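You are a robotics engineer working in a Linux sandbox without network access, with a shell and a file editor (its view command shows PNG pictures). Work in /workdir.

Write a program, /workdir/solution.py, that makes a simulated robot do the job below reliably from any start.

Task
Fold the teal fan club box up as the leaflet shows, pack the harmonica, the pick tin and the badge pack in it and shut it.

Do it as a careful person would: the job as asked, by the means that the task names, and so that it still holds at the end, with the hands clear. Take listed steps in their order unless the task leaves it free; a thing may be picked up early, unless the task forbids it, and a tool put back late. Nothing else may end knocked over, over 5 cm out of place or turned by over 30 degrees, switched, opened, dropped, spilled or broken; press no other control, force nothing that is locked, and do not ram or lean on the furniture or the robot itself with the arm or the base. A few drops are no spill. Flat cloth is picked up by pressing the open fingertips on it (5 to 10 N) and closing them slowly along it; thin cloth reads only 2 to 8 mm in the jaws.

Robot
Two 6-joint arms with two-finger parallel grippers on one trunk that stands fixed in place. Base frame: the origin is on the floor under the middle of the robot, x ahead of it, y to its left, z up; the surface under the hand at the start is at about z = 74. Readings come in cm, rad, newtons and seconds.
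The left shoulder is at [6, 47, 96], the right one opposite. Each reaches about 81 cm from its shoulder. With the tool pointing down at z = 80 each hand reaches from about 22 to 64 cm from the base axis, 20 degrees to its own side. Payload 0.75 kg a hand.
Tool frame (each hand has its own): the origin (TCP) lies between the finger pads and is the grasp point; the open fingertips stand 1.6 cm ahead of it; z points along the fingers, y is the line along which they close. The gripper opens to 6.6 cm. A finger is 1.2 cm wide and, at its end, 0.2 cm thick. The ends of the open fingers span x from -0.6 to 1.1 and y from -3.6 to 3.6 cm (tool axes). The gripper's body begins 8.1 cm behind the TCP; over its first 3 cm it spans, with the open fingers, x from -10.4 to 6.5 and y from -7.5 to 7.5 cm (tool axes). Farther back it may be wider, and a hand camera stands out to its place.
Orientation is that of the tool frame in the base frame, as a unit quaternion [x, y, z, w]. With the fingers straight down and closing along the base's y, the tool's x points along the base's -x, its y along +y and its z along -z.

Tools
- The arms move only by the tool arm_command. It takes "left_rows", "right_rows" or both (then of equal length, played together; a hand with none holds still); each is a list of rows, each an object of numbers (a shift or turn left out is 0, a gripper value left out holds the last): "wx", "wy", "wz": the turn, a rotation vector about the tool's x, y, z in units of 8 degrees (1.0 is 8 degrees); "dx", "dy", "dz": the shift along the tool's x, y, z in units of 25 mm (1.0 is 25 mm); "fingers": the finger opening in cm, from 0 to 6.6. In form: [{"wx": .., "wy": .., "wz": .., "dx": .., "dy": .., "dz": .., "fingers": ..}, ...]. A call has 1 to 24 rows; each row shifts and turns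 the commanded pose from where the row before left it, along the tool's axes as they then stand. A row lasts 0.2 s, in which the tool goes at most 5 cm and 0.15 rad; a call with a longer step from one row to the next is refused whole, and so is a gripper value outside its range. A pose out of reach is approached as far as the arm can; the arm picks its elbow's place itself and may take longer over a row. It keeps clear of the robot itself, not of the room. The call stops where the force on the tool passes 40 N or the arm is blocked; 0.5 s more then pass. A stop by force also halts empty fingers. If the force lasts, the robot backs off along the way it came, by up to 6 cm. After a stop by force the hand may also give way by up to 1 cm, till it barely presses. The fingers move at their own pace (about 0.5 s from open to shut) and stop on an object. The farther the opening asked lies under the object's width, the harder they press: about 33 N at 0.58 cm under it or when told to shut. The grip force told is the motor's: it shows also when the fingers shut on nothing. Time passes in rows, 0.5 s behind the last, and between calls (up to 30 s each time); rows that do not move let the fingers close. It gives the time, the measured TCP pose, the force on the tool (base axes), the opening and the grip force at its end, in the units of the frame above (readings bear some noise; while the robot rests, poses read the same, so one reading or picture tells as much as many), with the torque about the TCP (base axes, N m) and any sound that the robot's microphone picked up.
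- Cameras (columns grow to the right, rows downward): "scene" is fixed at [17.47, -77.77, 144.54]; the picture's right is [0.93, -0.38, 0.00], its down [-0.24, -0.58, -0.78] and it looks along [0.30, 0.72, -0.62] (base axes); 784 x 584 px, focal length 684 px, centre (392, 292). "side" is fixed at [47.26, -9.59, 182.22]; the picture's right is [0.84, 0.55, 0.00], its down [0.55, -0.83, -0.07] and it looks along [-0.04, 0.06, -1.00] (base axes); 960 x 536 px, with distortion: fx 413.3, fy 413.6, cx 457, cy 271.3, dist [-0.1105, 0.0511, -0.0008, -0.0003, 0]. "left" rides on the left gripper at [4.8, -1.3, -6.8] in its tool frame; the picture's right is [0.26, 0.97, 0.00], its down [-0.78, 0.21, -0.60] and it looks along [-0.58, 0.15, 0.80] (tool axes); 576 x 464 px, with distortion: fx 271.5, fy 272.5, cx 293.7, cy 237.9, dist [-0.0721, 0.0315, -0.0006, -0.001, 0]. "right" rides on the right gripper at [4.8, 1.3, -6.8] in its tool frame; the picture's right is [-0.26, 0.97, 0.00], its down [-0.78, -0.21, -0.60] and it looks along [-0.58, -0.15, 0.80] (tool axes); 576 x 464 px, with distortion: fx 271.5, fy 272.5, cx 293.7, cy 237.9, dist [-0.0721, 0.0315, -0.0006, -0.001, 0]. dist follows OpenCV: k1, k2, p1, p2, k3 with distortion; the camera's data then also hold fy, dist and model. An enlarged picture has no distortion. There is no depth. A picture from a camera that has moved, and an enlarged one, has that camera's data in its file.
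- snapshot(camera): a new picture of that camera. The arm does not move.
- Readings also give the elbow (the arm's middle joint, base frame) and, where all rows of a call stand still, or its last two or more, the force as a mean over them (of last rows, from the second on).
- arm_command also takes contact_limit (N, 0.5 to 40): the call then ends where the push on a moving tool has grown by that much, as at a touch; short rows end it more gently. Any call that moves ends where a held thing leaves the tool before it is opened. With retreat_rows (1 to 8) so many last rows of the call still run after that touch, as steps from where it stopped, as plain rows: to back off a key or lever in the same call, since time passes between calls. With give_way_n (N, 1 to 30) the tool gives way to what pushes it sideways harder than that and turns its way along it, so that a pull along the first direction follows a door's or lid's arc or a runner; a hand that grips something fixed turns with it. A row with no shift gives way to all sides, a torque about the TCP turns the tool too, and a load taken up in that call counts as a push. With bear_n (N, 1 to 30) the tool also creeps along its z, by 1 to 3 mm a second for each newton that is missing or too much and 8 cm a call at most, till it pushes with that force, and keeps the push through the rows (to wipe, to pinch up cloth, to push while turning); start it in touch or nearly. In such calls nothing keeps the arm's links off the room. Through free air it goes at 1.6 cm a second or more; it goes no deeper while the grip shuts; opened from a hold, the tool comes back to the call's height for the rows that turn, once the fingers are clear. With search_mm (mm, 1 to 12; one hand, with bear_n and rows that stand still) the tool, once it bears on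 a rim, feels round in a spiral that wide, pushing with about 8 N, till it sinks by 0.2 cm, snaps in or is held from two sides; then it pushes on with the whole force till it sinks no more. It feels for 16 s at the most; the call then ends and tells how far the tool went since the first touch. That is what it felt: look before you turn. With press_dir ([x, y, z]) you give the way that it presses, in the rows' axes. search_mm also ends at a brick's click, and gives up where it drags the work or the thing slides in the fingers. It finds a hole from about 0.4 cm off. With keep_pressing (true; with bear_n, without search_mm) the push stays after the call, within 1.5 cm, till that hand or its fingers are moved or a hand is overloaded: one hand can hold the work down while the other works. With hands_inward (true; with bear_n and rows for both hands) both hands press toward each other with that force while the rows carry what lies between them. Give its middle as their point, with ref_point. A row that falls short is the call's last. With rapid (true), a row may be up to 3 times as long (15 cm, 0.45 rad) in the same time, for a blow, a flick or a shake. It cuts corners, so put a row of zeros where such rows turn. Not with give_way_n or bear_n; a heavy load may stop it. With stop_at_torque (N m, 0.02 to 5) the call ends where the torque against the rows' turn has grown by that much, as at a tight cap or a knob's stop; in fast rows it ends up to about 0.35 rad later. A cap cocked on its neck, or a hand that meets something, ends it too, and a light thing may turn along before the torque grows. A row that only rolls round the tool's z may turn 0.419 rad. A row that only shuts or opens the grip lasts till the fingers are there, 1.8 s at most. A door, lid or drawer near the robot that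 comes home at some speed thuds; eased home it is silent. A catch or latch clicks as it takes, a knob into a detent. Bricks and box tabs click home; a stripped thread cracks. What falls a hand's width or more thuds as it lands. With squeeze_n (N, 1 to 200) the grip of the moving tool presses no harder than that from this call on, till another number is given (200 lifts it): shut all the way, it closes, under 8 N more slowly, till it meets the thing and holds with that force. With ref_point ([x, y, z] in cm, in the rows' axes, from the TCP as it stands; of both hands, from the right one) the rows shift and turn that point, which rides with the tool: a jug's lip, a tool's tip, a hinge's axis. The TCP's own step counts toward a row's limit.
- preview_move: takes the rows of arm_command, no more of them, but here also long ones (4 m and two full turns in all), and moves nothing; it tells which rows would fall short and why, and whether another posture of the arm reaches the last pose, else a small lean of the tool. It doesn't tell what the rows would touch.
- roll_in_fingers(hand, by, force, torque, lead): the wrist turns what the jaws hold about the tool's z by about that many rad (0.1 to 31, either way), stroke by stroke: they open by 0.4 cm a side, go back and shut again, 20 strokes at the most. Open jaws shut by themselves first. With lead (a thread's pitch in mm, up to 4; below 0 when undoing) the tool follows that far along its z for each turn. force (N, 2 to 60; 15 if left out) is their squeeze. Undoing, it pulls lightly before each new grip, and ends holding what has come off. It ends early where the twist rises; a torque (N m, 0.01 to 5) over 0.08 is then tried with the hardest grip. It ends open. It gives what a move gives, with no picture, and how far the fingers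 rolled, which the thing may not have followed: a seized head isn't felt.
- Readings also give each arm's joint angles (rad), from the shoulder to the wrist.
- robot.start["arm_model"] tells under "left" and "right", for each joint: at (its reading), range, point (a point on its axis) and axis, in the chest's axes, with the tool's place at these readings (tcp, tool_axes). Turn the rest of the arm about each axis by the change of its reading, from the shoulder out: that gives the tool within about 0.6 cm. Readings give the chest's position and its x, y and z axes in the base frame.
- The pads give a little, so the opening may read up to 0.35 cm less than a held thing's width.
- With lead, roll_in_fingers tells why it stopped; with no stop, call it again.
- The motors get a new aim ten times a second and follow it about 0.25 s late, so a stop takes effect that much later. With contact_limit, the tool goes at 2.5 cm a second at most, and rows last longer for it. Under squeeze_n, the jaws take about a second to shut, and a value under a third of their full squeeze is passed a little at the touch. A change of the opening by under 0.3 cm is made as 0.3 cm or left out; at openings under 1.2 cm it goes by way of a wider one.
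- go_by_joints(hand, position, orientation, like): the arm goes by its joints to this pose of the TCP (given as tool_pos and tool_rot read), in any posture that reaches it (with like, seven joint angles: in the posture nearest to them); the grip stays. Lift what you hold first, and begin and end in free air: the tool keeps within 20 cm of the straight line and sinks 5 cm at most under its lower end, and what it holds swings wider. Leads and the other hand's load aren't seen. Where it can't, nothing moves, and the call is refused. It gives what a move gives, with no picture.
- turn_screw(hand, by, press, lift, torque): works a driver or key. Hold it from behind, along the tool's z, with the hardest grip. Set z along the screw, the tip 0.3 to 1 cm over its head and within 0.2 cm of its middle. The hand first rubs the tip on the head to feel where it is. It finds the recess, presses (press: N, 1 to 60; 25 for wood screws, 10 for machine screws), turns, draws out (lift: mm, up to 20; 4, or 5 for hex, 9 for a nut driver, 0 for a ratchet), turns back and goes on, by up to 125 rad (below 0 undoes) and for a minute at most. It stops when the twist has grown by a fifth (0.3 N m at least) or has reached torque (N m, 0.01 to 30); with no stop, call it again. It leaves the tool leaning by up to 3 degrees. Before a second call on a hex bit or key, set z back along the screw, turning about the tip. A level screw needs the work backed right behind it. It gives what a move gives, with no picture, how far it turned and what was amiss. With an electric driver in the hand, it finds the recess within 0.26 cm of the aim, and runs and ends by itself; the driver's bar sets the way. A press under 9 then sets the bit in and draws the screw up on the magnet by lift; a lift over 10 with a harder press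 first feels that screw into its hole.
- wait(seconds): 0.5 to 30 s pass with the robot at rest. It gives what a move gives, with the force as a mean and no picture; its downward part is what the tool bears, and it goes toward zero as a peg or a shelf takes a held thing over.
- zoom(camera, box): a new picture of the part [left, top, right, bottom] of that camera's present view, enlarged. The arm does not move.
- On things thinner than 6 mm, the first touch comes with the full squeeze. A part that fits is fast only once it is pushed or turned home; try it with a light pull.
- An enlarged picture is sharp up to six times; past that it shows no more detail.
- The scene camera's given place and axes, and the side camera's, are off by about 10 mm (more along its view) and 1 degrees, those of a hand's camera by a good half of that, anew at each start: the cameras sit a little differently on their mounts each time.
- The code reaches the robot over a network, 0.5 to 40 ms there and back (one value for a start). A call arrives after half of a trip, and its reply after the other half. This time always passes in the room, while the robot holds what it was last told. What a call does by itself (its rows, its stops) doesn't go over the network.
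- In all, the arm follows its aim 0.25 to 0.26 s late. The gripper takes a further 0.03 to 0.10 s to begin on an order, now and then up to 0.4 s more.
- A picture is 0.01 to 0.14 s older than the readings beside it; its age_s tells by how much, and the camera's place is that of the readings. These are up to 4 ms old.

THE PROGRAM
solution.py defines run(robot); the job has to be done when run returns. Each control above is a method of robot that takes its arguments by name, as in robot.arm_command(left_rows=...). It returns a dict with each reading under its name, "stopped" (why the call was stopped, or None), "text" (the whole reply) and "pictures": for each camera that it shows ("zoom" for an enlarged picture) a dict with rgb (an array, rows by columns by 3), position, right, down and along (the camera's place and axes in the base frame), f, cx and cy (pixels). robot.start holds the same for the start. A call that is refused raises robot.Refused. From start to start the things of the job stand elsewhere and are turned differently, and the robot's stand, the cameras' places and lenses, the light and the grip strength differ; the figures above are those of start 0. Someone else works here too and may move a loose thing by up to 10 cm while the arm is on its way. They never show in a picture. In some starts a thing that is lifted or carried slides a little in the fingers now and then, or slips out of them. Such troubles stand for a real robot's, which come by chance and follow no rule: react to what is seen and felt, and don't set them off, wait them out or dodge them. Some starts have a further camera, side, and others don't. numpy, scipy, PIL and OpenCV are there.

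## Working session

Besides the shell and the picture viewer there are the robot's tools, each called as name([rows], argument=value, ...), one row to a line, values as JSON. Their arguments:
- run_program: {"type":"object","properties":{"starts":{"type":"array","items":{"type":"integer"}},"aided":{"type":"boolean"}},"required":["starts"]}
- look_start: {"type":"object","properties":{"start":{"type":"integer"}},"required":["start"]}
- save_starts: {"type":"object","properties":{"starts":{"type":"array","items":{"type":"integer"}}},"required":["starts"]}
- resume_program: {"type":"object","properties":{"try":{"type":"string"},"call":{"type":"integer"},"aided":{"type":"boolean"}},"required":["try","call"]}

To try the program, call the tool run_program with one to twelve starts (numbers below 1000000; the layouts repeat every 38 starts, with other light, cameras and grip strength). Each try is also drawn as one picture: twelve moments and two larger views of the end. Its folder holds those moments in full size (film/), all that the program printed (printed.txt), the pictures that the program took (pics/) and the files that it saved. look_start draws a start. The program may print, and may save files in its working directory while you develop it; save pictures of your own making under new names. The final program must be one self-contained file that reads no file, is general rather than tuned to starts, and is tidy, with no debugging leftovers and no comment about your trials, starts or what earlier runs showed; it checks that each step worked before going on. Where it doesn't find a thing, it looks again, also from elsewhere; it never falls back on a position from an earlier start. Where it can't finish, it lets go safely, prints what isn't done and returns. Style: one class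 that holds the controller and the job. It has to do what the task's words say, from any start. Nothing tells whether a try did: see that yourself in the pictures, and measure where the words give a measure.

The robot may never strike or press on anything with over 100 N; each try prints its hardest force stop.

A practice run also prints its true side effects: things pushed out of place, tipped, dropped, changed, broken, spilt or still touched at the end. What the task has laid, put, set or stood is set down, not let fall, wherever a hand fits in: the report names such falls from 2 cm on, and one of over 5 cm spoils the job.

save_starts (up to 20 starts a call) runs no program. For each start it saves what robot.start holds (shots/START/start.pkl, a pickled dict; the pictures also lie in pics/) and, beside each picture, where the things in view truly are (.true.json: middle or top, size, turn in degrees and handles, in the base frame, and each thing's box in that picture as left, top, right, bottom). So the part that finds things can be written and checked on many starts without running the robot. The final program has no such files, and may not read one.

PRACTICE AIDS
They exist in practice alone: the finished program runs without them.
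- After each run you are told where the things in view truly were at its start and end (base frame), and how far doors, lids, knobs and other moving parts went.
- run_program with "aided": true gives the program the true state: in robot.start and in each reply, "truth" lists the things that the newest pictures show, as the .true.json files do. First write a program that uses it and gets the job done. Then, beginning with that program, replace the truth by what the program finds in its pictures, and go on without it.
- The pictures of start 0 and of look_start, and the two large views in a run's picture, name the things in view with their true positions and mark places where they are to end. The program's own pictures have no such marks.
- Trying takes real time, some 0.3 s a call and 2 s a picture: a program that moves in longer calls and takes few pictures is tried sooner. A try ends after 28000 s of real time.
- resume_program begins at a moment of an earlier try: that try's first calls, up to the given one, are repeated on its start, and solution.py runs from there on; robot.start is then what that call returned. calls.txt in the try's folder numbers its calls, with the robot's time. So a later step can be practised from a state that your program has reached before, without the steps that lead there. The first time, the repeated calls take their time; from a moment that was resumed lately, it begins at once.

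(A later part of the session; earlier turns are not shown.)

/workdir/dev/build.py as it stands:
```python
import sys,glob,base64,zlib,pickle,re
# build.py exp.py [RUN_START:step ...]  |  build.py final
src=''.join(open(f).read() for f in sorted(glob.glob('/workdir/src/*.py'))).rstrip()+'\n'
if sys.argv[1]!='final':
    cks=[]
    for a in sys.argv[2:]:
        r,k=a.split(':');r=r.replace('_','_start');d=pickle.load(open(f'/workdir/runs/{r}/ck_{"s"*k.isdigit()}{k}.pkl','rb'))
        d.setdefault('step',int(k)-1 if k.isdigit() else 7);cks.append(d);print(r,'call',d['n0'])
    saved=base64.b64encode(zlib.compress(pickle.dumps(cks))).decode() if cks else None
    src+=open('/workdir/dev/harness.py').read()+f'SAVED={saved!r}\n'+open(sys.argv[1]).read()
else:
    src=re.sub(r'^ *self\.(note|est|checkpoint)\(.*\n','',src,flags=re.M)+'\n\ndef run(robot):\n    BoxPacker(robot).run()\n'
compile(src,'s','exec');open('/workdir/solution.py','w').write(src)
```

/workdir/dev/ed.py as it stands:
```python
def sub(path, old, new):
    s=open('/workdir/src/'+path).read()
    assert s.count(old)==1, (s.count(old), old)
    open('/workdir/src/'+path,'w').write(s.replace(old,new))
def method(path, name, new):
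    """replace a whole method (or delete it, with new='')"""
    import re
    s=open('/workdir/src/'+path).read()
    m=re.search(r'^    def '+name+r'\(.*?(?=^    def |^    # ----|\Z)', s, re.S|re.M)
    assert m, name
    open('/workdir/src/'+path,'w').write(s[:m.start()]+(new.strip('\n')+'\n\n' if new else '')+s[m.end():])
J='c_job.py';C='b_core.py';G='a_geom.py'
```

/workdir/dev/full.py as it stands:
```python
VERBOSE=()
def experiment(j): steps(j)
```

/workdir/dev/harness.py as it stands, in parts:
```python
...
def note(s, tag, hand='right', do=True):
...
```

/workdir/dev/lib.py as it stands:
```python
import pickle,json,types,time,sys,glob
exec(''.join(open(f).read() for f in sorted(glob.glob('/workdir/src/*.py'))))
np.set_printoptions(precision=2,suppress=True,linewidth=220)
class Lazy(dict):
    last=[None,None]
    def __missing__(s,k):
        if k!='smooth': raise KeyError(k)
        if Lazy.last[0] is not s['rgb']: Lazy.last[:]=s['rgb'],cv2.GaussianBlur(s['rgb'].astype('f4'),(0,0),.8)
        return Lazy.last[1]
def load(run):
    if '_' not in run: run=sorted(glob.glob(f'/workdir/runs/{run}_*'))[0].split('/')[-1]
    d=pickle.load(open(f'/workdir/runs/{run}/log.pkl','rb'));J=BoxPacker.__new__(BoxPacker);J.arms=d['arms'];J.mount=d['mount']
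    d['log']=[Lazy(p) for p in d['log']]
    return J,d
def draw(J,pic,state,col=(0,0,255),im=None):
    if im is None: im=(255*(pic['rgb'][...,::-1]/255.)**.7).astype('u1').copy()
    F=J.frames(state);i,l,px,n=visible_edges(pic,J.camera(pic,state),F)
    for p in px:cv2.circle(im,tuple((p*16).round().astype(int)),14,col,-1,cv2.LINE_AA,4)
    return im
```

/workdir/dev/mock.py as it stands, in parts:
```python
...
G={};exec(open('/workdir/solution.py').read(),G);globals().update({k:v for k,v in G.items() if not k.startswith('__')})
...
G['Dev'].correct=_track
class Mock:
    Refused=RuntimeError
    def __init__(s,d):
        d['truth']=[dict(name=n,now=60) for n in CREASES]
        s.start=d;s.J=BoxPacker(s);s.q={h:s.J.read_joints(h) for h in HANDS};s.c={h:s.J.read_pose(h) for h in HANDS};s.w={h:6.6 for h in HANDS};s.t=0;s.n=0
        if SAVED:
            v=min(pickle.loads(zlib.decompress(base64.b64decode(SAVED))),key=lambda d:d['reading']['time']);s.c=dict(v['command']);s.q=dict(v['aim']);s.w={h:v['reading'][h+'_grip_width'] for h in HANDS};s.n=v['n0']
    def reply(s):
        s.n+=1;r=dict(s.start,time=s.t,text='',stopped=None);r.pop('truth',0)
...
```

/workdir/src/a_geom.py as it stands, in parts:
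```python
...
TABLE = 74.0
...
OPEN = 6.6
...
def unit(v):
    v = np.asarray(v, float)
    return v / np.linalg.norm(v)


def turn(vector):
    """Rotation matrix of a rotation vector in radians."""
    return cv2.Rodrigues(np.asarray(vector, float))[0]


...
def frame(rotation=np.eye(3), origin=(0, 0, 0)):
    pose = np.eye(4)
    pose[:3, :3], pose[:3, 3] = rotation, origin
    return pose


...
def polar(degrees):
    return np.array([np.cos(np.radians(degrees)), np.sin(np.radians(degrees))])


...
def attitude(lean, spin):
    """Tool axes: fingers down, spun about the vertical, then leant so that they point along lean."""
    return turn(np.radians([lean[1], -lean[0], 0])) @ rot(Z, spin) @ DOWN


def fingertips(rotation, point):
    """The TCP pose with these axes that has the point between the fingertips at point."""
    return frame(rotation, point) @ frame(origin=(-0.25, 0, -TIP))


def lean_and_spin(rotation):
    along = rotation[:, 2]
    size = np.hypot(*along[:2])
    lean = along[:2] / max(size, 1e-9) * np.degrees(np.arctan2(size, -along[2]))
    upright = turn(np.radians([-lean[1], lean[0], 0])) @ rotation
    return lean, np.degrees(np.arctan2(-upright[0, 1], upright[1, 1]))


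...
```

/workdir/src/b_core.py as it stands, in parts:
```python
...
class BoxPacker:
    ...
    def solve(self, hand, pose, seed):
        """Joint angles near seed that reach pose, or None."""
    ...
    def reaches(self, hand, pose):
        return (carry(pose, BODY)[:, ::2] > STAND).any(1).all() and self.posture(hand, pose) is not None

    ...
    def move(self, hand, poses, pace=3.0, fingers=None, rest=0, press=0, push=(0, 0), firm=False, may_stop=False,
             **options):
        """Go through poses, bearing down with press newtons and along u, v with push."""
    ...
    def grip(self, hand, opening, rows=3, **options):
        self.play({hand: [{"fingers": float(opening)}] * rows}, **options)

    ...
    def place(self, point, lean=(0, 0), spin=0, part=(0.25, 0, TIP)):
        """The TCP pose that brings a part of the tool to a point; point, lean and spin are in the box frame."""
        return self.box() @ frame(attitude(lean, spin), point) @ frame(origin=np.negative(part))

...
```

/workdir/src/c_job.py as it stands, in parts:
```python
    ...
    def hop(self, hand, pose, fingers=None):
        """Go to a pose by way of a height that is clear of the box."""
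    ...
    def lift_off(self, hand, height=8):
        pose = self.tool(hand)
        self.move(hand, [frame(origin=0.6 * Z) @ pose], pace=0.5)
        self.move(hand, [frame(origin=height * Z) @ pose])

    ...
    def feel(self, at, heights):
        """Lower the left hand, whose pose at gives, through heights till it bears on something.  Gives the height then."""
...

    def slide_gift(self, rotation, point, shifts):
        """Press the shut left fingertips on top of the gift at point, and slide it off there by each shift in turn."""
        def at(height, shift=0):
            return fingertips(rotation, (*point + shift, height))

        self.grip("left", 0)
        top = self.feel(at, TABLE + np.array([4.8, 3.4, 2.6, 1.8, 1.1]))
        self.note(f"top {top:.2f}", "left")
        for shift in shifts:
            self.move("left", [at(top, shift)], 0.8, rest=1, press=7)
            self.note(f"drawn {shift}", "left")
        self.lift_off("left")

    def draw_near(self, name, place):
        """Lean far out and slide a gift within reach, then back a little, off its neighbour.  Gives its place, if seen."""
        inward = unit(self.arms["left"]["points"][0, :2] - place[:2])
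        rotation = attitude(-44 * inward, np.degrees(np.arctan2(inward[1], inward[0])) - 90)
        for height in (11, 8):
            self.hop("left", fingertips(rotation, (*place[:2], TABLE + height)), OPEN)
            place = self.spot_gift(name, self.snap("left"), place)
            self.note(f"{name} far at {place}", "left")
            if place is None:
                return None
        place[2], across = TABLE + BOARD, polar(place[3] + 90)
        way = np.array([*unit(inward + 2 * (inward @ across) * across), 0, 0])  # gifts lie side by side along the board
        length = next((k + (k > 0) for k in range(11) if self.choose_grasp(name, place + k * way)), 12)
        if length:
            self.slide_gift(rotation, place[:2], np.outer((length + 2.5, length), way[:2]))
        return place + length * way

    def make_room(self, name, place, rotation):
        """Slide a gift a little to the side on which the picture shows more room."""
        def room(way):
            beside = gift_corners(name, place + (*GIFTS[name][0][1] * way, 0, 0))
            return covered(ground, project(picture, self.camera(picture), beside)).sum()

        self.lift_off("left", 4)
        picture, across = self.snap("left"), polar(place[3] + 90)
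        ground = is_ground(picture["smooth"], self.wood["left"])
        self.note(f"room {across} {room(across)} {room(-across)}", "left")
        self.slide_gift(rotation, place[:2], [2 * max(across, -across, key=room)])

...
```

```bash
cd /workdir && python3 - <<'E'
s=open('dev/mock.py').read()
if 'STRETCHDBG' not in s:
    s=s.replace("class Mock:","""_st=G['Dev'].stretch
def _stretch(s,hand,point,lean,spin,seed):  # STRETCHDBG
    try:
        q=_st(s,hand,point,lean,spin,seed)
        if os.environ.get('JT') and hand=='left' and getattr(s,'step',0)>=12: print('MOCK q',getattr(m,'tag','')[:20],np.round(point,1),np.round(lean),round(spin),np.round(q,2))
        return q
    except Hitch:
        print('MOCK fail',np.round(point,1),np.round(lean),round(spin),'seed',np.round(seed,2),'sol',s.solve(hand,frame(attitude(lean,spin),point),seed));raise
G['Dev'].stretch=_stretch
class Mock:""")
    open('dev/mock.py','w').write(s)
E
python3 dev/build.py dev/full.py
(JT=1 python3 dev/mock.py 37 > /tmp/m37.txt 2>&1 &) ; JT=1 python3 dev/mock.py 34 > /tmp/m34.txt 2>&1; sleep 3; grep -n -B45 -m1 'MOCK fail' /tmp/m37.txt | cut -c1-150; echo; grep -n -B12 -m1 'MOCK fail' /tmp/m34.txt | cut -c1-170
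```

```text
11-MOCK q back [36.  21.8 97.7] [-13.   0.] 0 [0.63 0.25 1.53 0.13 1.54 0.62]
12-MOCK q back [38.  20.9 97.8] [-12.   0.] -6 [0.63 0.32 1.42 0.12 1.57 0.51]
13-MOCK q back [40.  19.9 97.8] [-12.   0.] -12 [0.62 0.4  1.3  0.12 1.62 0.39]
14-MOCK q back [42.  19.  97.9] [-12.   0.] -19 [0.61 0.48 1.17 0.12 1.66 0.28]
15-MOCK q back [44. 18. 98.] [-12.   0.] -25 [0.6  0.57 1.02 0.12 1.73 0.17]
16-MOCK q back [44. 18. 98.] [-12.   0.] -25 [0.6  0.57 1.02 0.12 1.73 0.17]
17-MOCK q back [44.2 18.1 97.5] [-12.   0.] -25 [0.6  0.58 1.01 0.12 1.73 0.17]
18-MOCK q back [45.6 18.1 96.7] [-9. -1.] -19 [0.59 0.58 1.04 0.1  1.65 0.26]
19-MOCK q back [47.1 18.2 96. ] [-5. -2.] -13 [0.58 0.58 1.06 0.08 1.56 0.35]
20-MOCK q back [48.5 18.2 95.2] [-2. -3.] -7 [0.57 0.58 1.08 0.07 1.48 0.44]
21-MOCK q back [49.9 18.3 94.5] [ 1. -5.] -1 [0.56 0.58 1.11 0.06 1.39 0.53]
22-MOCK q back [51.4 18.3 93.7] [ 5. -6.] 5 [0.55 0.58 1.13 0.05 1.3  0.62]
23-MOCK q back [52.8 18.3 93. ] [ 8. -7.] 11 [0.54 0.59 1.16 0.04 1.21 0.71]
24-MOCK q back [54.3 18.4 92.2] [12. -9.] 17 [0.53 0.59 1.18 0.03 1.11 0.81]
25-MOCK q back [55.7 18.4 91.4] [ 15. -10.] 23 [0.52 0.6  1.2  0.02 1.02 0.9 ]
26-MOCK q back [57.2 18.5 90.7] [ 19. -11.] 29 [0.5  0.61 1.22 0.02 0.92 1.  ]
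27-MOCK q back [58.6 18.5 89.9] [ 22. -13.] 35 [0.49 0.63 1.24 0.01 0.83 1.09]
28-MOCK q back [60.  18.5 89.2] [ 26. -14.] 41 [0.48 0.65 1.25 0.01 0.73 1.19]
29-MOCK q back [61.5 18.6 88.4] [ 29. -15.] 47 [0.47 0.67 1.26 0.   0.64 1.28]
30-MOCK q back [62.9 18.6 87.7] [ 33. -16.] 53 [0.46 0.7  1.26 0.   0.54 1.38]
31-MOCK q back [64.4 18.7 86.9] [ 36. -18.] 58 [0.45 0.73 1.25 0.01 0.45 1.47]
32-MOCK q back [65.8 18.7 86.2] [ 40. -19.] 64 [0.44 0.77 1.24 0.01 0.36 1.56]
33-MOCK q back [65.8 18.7 86.2] [ 40. -19.] 64 [0.44 0.77 1.24 0.01 0.36 1.56]
34-MOCK q harmonica far at [66 [65.8 18.7 84.7] [ 40. -19.] 64 [0.44 0.8  1.25 0.01 0.33 1.55]
35-MOCK q harmonica far at [66 [65.8 18.7 83.2] [ 40. -19.] 64 [0.44 0.82 1.25 0.01 0.3  1.55]
36-MOCK q harmonica far at [66 [65.8 18.7 82.4] [ 40. -19.] 64 [0.44 0.84 1.26 0.02 0.28 1.55]
37-MOCK q harmonica far at [66 [65.8 18.7 81.6] [ 40. -19.] 64 [0.44 0.85 1.26 0.02 0.27 1.55]
38-MOCK q harmonica far at [66 [65.8 18.7 80.8] [ 40. -19.] 64 [0.44 0.87 1.26 0.02 0.25 1.55]
39-MOCK q harmonica far at [66 [65.8 18.7 80. ] [ 40. -19.] 64 [0.44 0.88 1.25 0.02 0.24 1.55]
40-MOCK q harmonica far at [66 [65.8 18.7 79.5] [ 40. -19.] 64 [0.44 0.89 1.25 0.02 0.23 1.55]
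41-MOCK q harmonica far at [66 [65.8 18.7 79. ] [ 40. -19.] 64 [0.44 0.9  1.25 0.02 0.22 1.55]
42-MOCK q harmonica far at [66 [65.8 18.7 78.6] [ 40. -19.] 64 [0.44 0.91 1.25 0.02 0.21 1.55]
43-MOCK q harmonica far at [66 [65.8 18.7 78.2] [ 40. -19.] 64 [0.44 0.92 1.25 0.02 0.2  1.55]
44-MOCK q harmonica far at [66 [65.8 18.7 77.8] [ 40. -19.] 64 [0.44 0.93 1.25 0.02 0.2  1.55]
45-MOCK q harmonica far at [66 [65.8 18.7 77.4] [ 40. -19.] 64 [0.44 0.94 1.24 0.02 0.19 1.54]
46-MOCK q harmonica far at [66 [65.8 18.7 77. ] [ 40. -19.] 64 [0.44 0.95 1.24 0.02 0.18 1.54]
47-MOCK q harmonica far at [66 [65.8 18.7 76.6] [ 40. -19.] 64 [0.44 0.95 1.24 0.02 0.18 1.54]
48-MOCK q harmonica far at [66 [65.8 18.7 76.3] [ 40. -19.] 64 [0.44 0.96 1.24 0.02 0.17 1.54]
49-MOCK q top 74.38 [65.1 18.8 76.2] [ 40. -19.] 64 [0.44 0.94 1.28 0.01 0.15 1.56]
50-MOCK q top 74.38 [64.4 18.9 76.1] [ 40. -19.] 64 [ 0.45  0.93  1.32 -0.01  0.12  1.58]
51-MOCK q top 74.38 [63.7 19.  76. ] [ 40. -19.] 64 [ 0.45  0.91  1.37 -0.04  0.1   1.62]
52-MOCK q top 74.38 [62.9 19.1 75.9] [ 40. -19.] 64 [ 0.46  0.89  1.41 -0.1   0.08  1.68]
53-MOCK q top 74.38 [62.2 19.2 75.9] [ 40. -19.] 64 [ 0.46  0.88  1.44 -0.19  0.05  1.78]
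54-MOCK q top 74.38 [61.5 19.3 75.8] [ 40. -19.] 64 [ 0.47  0.86  1.48 -0.41  0.03  2.  ]
55-MOCK q top 74.38 [60.8 19.4 75.7] [ 40. -19.] 64 [ 0.47  0.85  1.52 -1.04  0.02  2.63]
56:MOCK fail [60.1 19.6 75.6] [ 40. -19.] 64 seed [ 0.47  0.85  1.52 -1.04  0.02  2.63] sol [ 0.48  0.83  1.55 -2.06  0.02  3.66]

403-MOCK q badge pack lies at [ [31.9  4.5 93.6] [  6. -14.] 56 [1.   0.35 1.53 0.06 0.99 1.95]
404-MOCK q badge pack lies at [ [31.7  7.  94.2] [  5. -13.] 49 [0.98 0.29 1.6  0.06 1.01 1.8 ]
405-MOCK q badge pack lies at [ [31.5  9.5 94.8] [  5. -12.] 42 [0.95 0.23 1.67 0.06 1.03 1.65]
406-MOCK q badge pack lies at [ [31.4 12.  95.3] [  4. -11.] 35 [0.92 0.17 1.72 0.06 1.06 1.5 ]
407-MOCK q badge pack lies at [ [31.2 14.5 95.9] [ 4. -9.] 28 [0.89 0.12 1.78 0.06 1.08 1.35]
408-MOCK q badge pack lies at [ [31.  17.  96.5] [ 3. -8.] 21 [0.85 0.06 1.83 0.06 1.12 1.2 ]
409-MOCK q badge pack lies at [ [30.9 19.5 97.1] [ 3. -7.] 14 [0.81 0.01 1.87 0.05 1.15 1.04]
410-MOCK q badge pack lies at [ [30.7 22.  97.7] [ 2. -5.] 7 [ 0.77 -0.04  1.91  0.04  1.19  0.88]
411-MOCK q badge pack lies at [ [30.5 24.5 98.3] [ 2. -4.] 1 [ 0.72 -0.09  1.94  0.04  1.23  0.72]
412-MOCK q badge pack lies at [ [30.3 27.  98.8] [ 1. -3.] -6 [ 0.67 -0.14  1.97  0.03  1.27  0.55]
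413-MOCK q badge pack lies at [ [30.2 29.5 99.4] [ 1. -1.] -13 [ 0.62 -0.19  2.    0.01  1.31  0.38]
414-MOCK q badge pack lies at [ [ 30.  32. 100.] [0. 0.] -20 [ 0.56 -0.23  2.02  0.    1.35  0.21]
415:MOCK fail [ 29.9  32.2 100.1] [0. 0.] -20 seed [ 0.56 -0.24  2.02 -3.14 -1.35  3.35] sol [ 0.56 -0.24  2.02 -3.14 -1.35  3.35]
```

```bash
cd /workdir && cat dev/ed.py && python3 - <<'E'
exec(open('dev/ed.py').read())
method(J,'slide_gift','''    def slide_gift(self, pose_at, point, shifts):
        """Press the shut left fingertips on top of the gift at point, and slide it off there by each shift in turn."""
        def at(height, shift=0):
            return pose_at(np.array([*point + shift, height]))

        self.grip("left", 0)
        top = self.feel(at, TABLE + np.array([4.8, 3.4, 2.6, 1.8, 1.1]))
        self.note(f"top {top:.2f}", "left")
        for shift in shifts:
            self.move("left", [at(top, shift)], 0.8, rest=1, press=7)
            self.note(f"drawn {shift}", "left")
        self.lift_off("left")

    def leaning_out(self, point):
        """The left hand's pose with its fingertips at a point, leant out as far as it takes to reach there."""
        away = (point - self.arms["left"]["points"][0])[:2]
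        lean = np.degrees(np.arcsin(np.clip((np.linalg.norm(away) - 56) / 21.6, 0.2, 0.75)))
        return fingertips(attitude(lean * unit(away), np.degrees(np.arctan2(away[1], away[0])) + 90), point)
''')
sub(J,'''        inward = unit(self.arms["left"]["points"][0, :2] - place[:2])
        rotation = attitude(-44 * inward, np.degrees(np.arctan2(inward[1], inward[0])) - 90)
        for height in (11, 8):
            self.hop("left", fingertips(rotation, (*place[:2], TABLE + height)), OPEN)
''','''        inward = unit(self.arms["left"]["points"][0, :2] - place[:2])
        for height in (11, 8):
            self.hop("left", self.leaning_out(np.array([*place[:2], TABLE + height])), OPEN)
''')
sub(J,'self.slide_gift(rotation, place[:2], np.outer','self.slide_gift(self.leaning_out, place[:2], np.outer')
sub(J,'self.slide_gift(rotation, place[:2], [2 * max','self.slide_gift(lambda point: fingertips(rotation, point), place[:2], [2 * max')
E
python3 dev/build.py dev/full.py
cat > /tmp/t.py <<'E'
import sys;sys.path.insert(0,'/workdir/dev')
from lib import *
d=pickle.load(open(f'/workdir/shots/34/start.pkl','rb'));J=BoxPacker(types.SimpleNamespace(start=d))
print(J.arms['left']['points'])
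for r in (56,60,64,68,72,74,76):
    for z in (75,77,82,85):
        p=np.array([*(J.arms['left']['points'][0,:2]+r*polar(-25)),z]);T=J.leaning_out(p)
        q=J.solve('left',T,np.array([.44,.9,1.2,0,.5,1.55]))
        print(r,z,round(np.linalg.norm(lean_and_spin(T[:3,:3])[0])),None if q is None else q.round(2), J.reaches('left',T))
E
python3 /tmp/t.py
```

```text
def sub(path, old, new):
    s=open('/workdir/src/'+path).read()
    assert s.count(old)==1, (s.count(old), old)
    open('/workdir/src/'+path,'w').write(s.replace(old,new))
def method(path, name, new):
    """replace a whole method (or delete it, with new='')"""
    import re
    s=open('/workdir/src/'+path).read()
    m=re.search(r'^    def '+name+r'\(.*?(?=^    def |^    # ----|\Z)', s, re.S|re.M)
    assert m, name
    open('/workdir/src/'+path,'w').write(s[:m.start()]+(new.strip('\n')+'\n\n' if new else '')+s[m.end():])
J='c_job.py';C='b_core.py';G='a_geom.py'
[[  6.    47.    91.17]
 [  6.    47.    95.98]
 [ 12.49  39.14 124.82]
 [ 25.2   23.77 126.22]
 [ 31.56  16.08 126.93]
 [ 31.45  16.21 116.45]]
56 75 12 [0.43 0.83 1.29 0.   0.82 1.56] True
56 77 12 [0.43 0.79 1.29 0.   0.86 1.56] True
56 82 12 [0.43 0.71 1.26 0.   0.97 1.56] True
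56 85 12 [0.43 0.67 1.23 0.   1.04 1.56] True
60 75 12 [0.43 0.97 1.01 0.   0.96 1.56] True
60 77 12 [0.43 0.94 1.   0.   1.   1.56] True
60 82 12 [0.43 0.87 0.97 0.   1.11 1.56] True
60 85 12 [0.43 0.83 0.93 0.   1.18 1.56] True
64 75 22 [0.43 1.   0.98 0.   0.78 1.56] True
64 77 22 [0.43 0.97 0.98 0.   0.82 1.56] True
64 82 22 [0.43 0.89 0.95 0.   0.92 1.56] True
64 85 22 [0.43 0.86 0.91 0.   0.99 1.56] True
68 75 34 [0.43 1.05 0.97 0.01 0.54 1.56] True
68 77 34 [0.43 1.01 0.98 0.01 0.57 1.56] True
68 82 34 [0.43 0.92 0.97 0.01 0.66 1.56] True
68 85 34 [0.43 0.88 0.94 0.01 0.73 1.56] True
72 75 48 [0.43 1.12 0.95 0.02 0.24 1.55] False
72 77 48 [0.43 1.08 0.96 0.02 0.27 1.55] True
72 82 48 [0.43 0.98 0.98 0.01 0.35 1.56] True
72 85 48 [0.43 0.93 0.97 0.01 0.41 1.56] True
74 75 49 [0.43 1.21 0.76 0.01 0.32 1.55] False
74 77 49 [0.43 1.17 0.78 0.01 0.35 1.56] False
74 82 49 [0.43 1.07 0.8  0.01 0.42 1.56] True
74 85 49 [0.43 1.02 0.79 0.01 0.48 1.56] True
76 75 49 [0.43 1.37 0.43 0.01 0.49 1.56] False
76 77 49 [0.43 1.32 0.48 0.01 0.5  1.56] False
76 82 49 [0.43 1.21 0.52 0.01 0.57 1.56] False
76 85 49 [0.43 1.17 0.5  0.01 0.63 1.56] False
```

```bash
cd /workdir && python3 - <<'E'
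exec(open('dev/ed.py').read())
sub(J,'np.clip((np.linalg.norm(away) - 56) / 21.6, 0.2, 0.75)','np.clip((np.linalg.norm(away) - 57) / 21.6, 0.2, 0.72)')
E
python3 dev/build.py dev/full.py; sed -i 's/(56,60,64,68,72,74,76)/(60,64,68,70,72,74)/; s/(75,77,82,85)/(75,77,85)/' /tmp/t.py; python3 /tmp/t.py | tail -18
for s in 29 37; do (JT=1 python3 dev/mock.py $s > /tmp/m$s.txt 2>&1 &) ; done; JT=1 python3 dev/mock.py 34 > /tmp/m34.txt 2>&1; sleep 5; for s in 29 34 37; do grep -v 'MOCK q' /tmp/m$s.txt | grep -v -i 'warn\|return\|ret =' | cut -c1-200 | tail -8; grep 'MOCK q' /tmp/m$s.txt | python3 -c "
import sys,re
q=[list(map(float,l[l.rfind('[')+1:l.rfind(']')].split())) for l in sys.stdin]
import numpy as np;q=np.array(q);print(q.min(0),q.max(0))"; done
```

```text
60 75 12 [0.43 0.97 1.01 0.   0.96 1.56] True
60 77 12 [0.43 0.94 1.   0.   1.   1.56] True
60 85 12 [0.43 0.83 0.93 0.   1.18 1.56] True
64 75 19 [0.43 1.04 0.89 0.   0.88 1.56] True
64 77 19 [0.43 1.01 0.89 0.   0.92 1.56] True
64 85 19 [0.43 0.91 0.81 0.   1.1  1.56] True
68 75 31 [0.43 1.08 0.88 0.01 0.65 1.56] True
68 77 31 [0.43 1.04 0.89 0.   0.68 1.56] True
68 85 31 [0.43 0.93 0.84 0.   0.85 1.56] True
70 75 37 [0.43 1.1  0.87 0.01 0.52 1.56] False
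70 77 37 [0.43 1.06 0.88 0.01 0.55 1.56] True
70 85 37 [0.43 0.94 0.85 0.01 0.7  1.56] True
72 75 44 [0.43 1.14 0.86 0.01 0.37 1.56] False
72 77 44 [0.43 1.1  0.88 0.01 0.4  1.56] True
72 85 44 [0.43 0.96 0.87 0.01 0.54 1.56] True
74 75 46 [0.43 1.23 0.69 0.01 0.42 1.56] False
74 77 46 [0.43 1.19 0.71 0.01 0.44 1.56] False
74 85 46 [0.43 1.05 0.71 0.01 0.58 1.56] True
FINAL {'front': 60, 'top': 60, 'inner': 60, 'back': 60, 'lid': 60, 'flap': 60, 'near': 60, 'near front ear': 60, 'near back ear': 60, 'near wing': 60, 'far': 60, 'far front ear': 60, 'far back ear': 6
ok 821 1042
hands/stand/table/card/items {1: [9.0, 1.3, 2.7, 0.7, 9.0], 4: [9.0, 5.8, 2.0, 0.1, 9.0], 5: [4.2, 1.3, 2.0, 0.1, 9.0], 7: [2.1, 1.3, 5.8, 0.1, 0.9], 10: [9.0, 1.0, 2.5, 1.8, 9.0], 15: [5.0, 9.0, 5.4,
[ 0.43 -0.24  0.57 -0.44  0.45 -2.77] [1.16 1.12 2.03 1.31 1.89 2.66]
FINAL {'front': 60, 'top': 60, 'inner': 60, 'back': 60, 'lid': 60, 'flap': 60, 'near': 60, 'near front ear': 60, 'near back ear': 60, 'near wing': 60, 'far': 60, 'far front ear': 60, 'far back ear': 6
ok 840 1054
hands/stand/table/card/items {4: [9.0, 5.8, 2.0, 0.1, 9.0], 5: [4.2, 1.3, 2.0, 0.0, 9.0], 7: [2.1, 1.3, 5.8, 0.1, 0.9], 15: [5.1, 9.0, 5.4, 0.0, 2.5]}
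[ 0.29 -0.24  0.76 -0.12  0.45 -1.86] [1.16 1.11 2.03 1.31 1.69 2.66]
FINAL {'front': 60, 'top': 60, 'inner': 60, 'back': 60, 'lid': 60, 'flap': 60, 'near': 60, 'near front ear': 60, 'near back ear': 60, 'near wing': 60, 'far': 60, 'far front ear': 60, 'far back ear': 6
ok 835 1055
hands/stand/table/card/items {1: [9.0, 0.0, 2.7, 2.0, 9.0], 4: [9.0, 4.8, 2.0, 0.1, 9.0], 5: [4.2, 1.3, 2.0, 0.1, 9.0], 7: [2.1, 1.3, 5.8, 0.1, 0.9], 10: [9.0, 1.0, 2.5, 1.8, 9.0], 15: [5.1, 9.0, 5.4,
[ 0.39 -0.24  0.68 -0.12  0.44 -1.86] [1.16 1.13 2.03 1.31 1.73 2.66]
```

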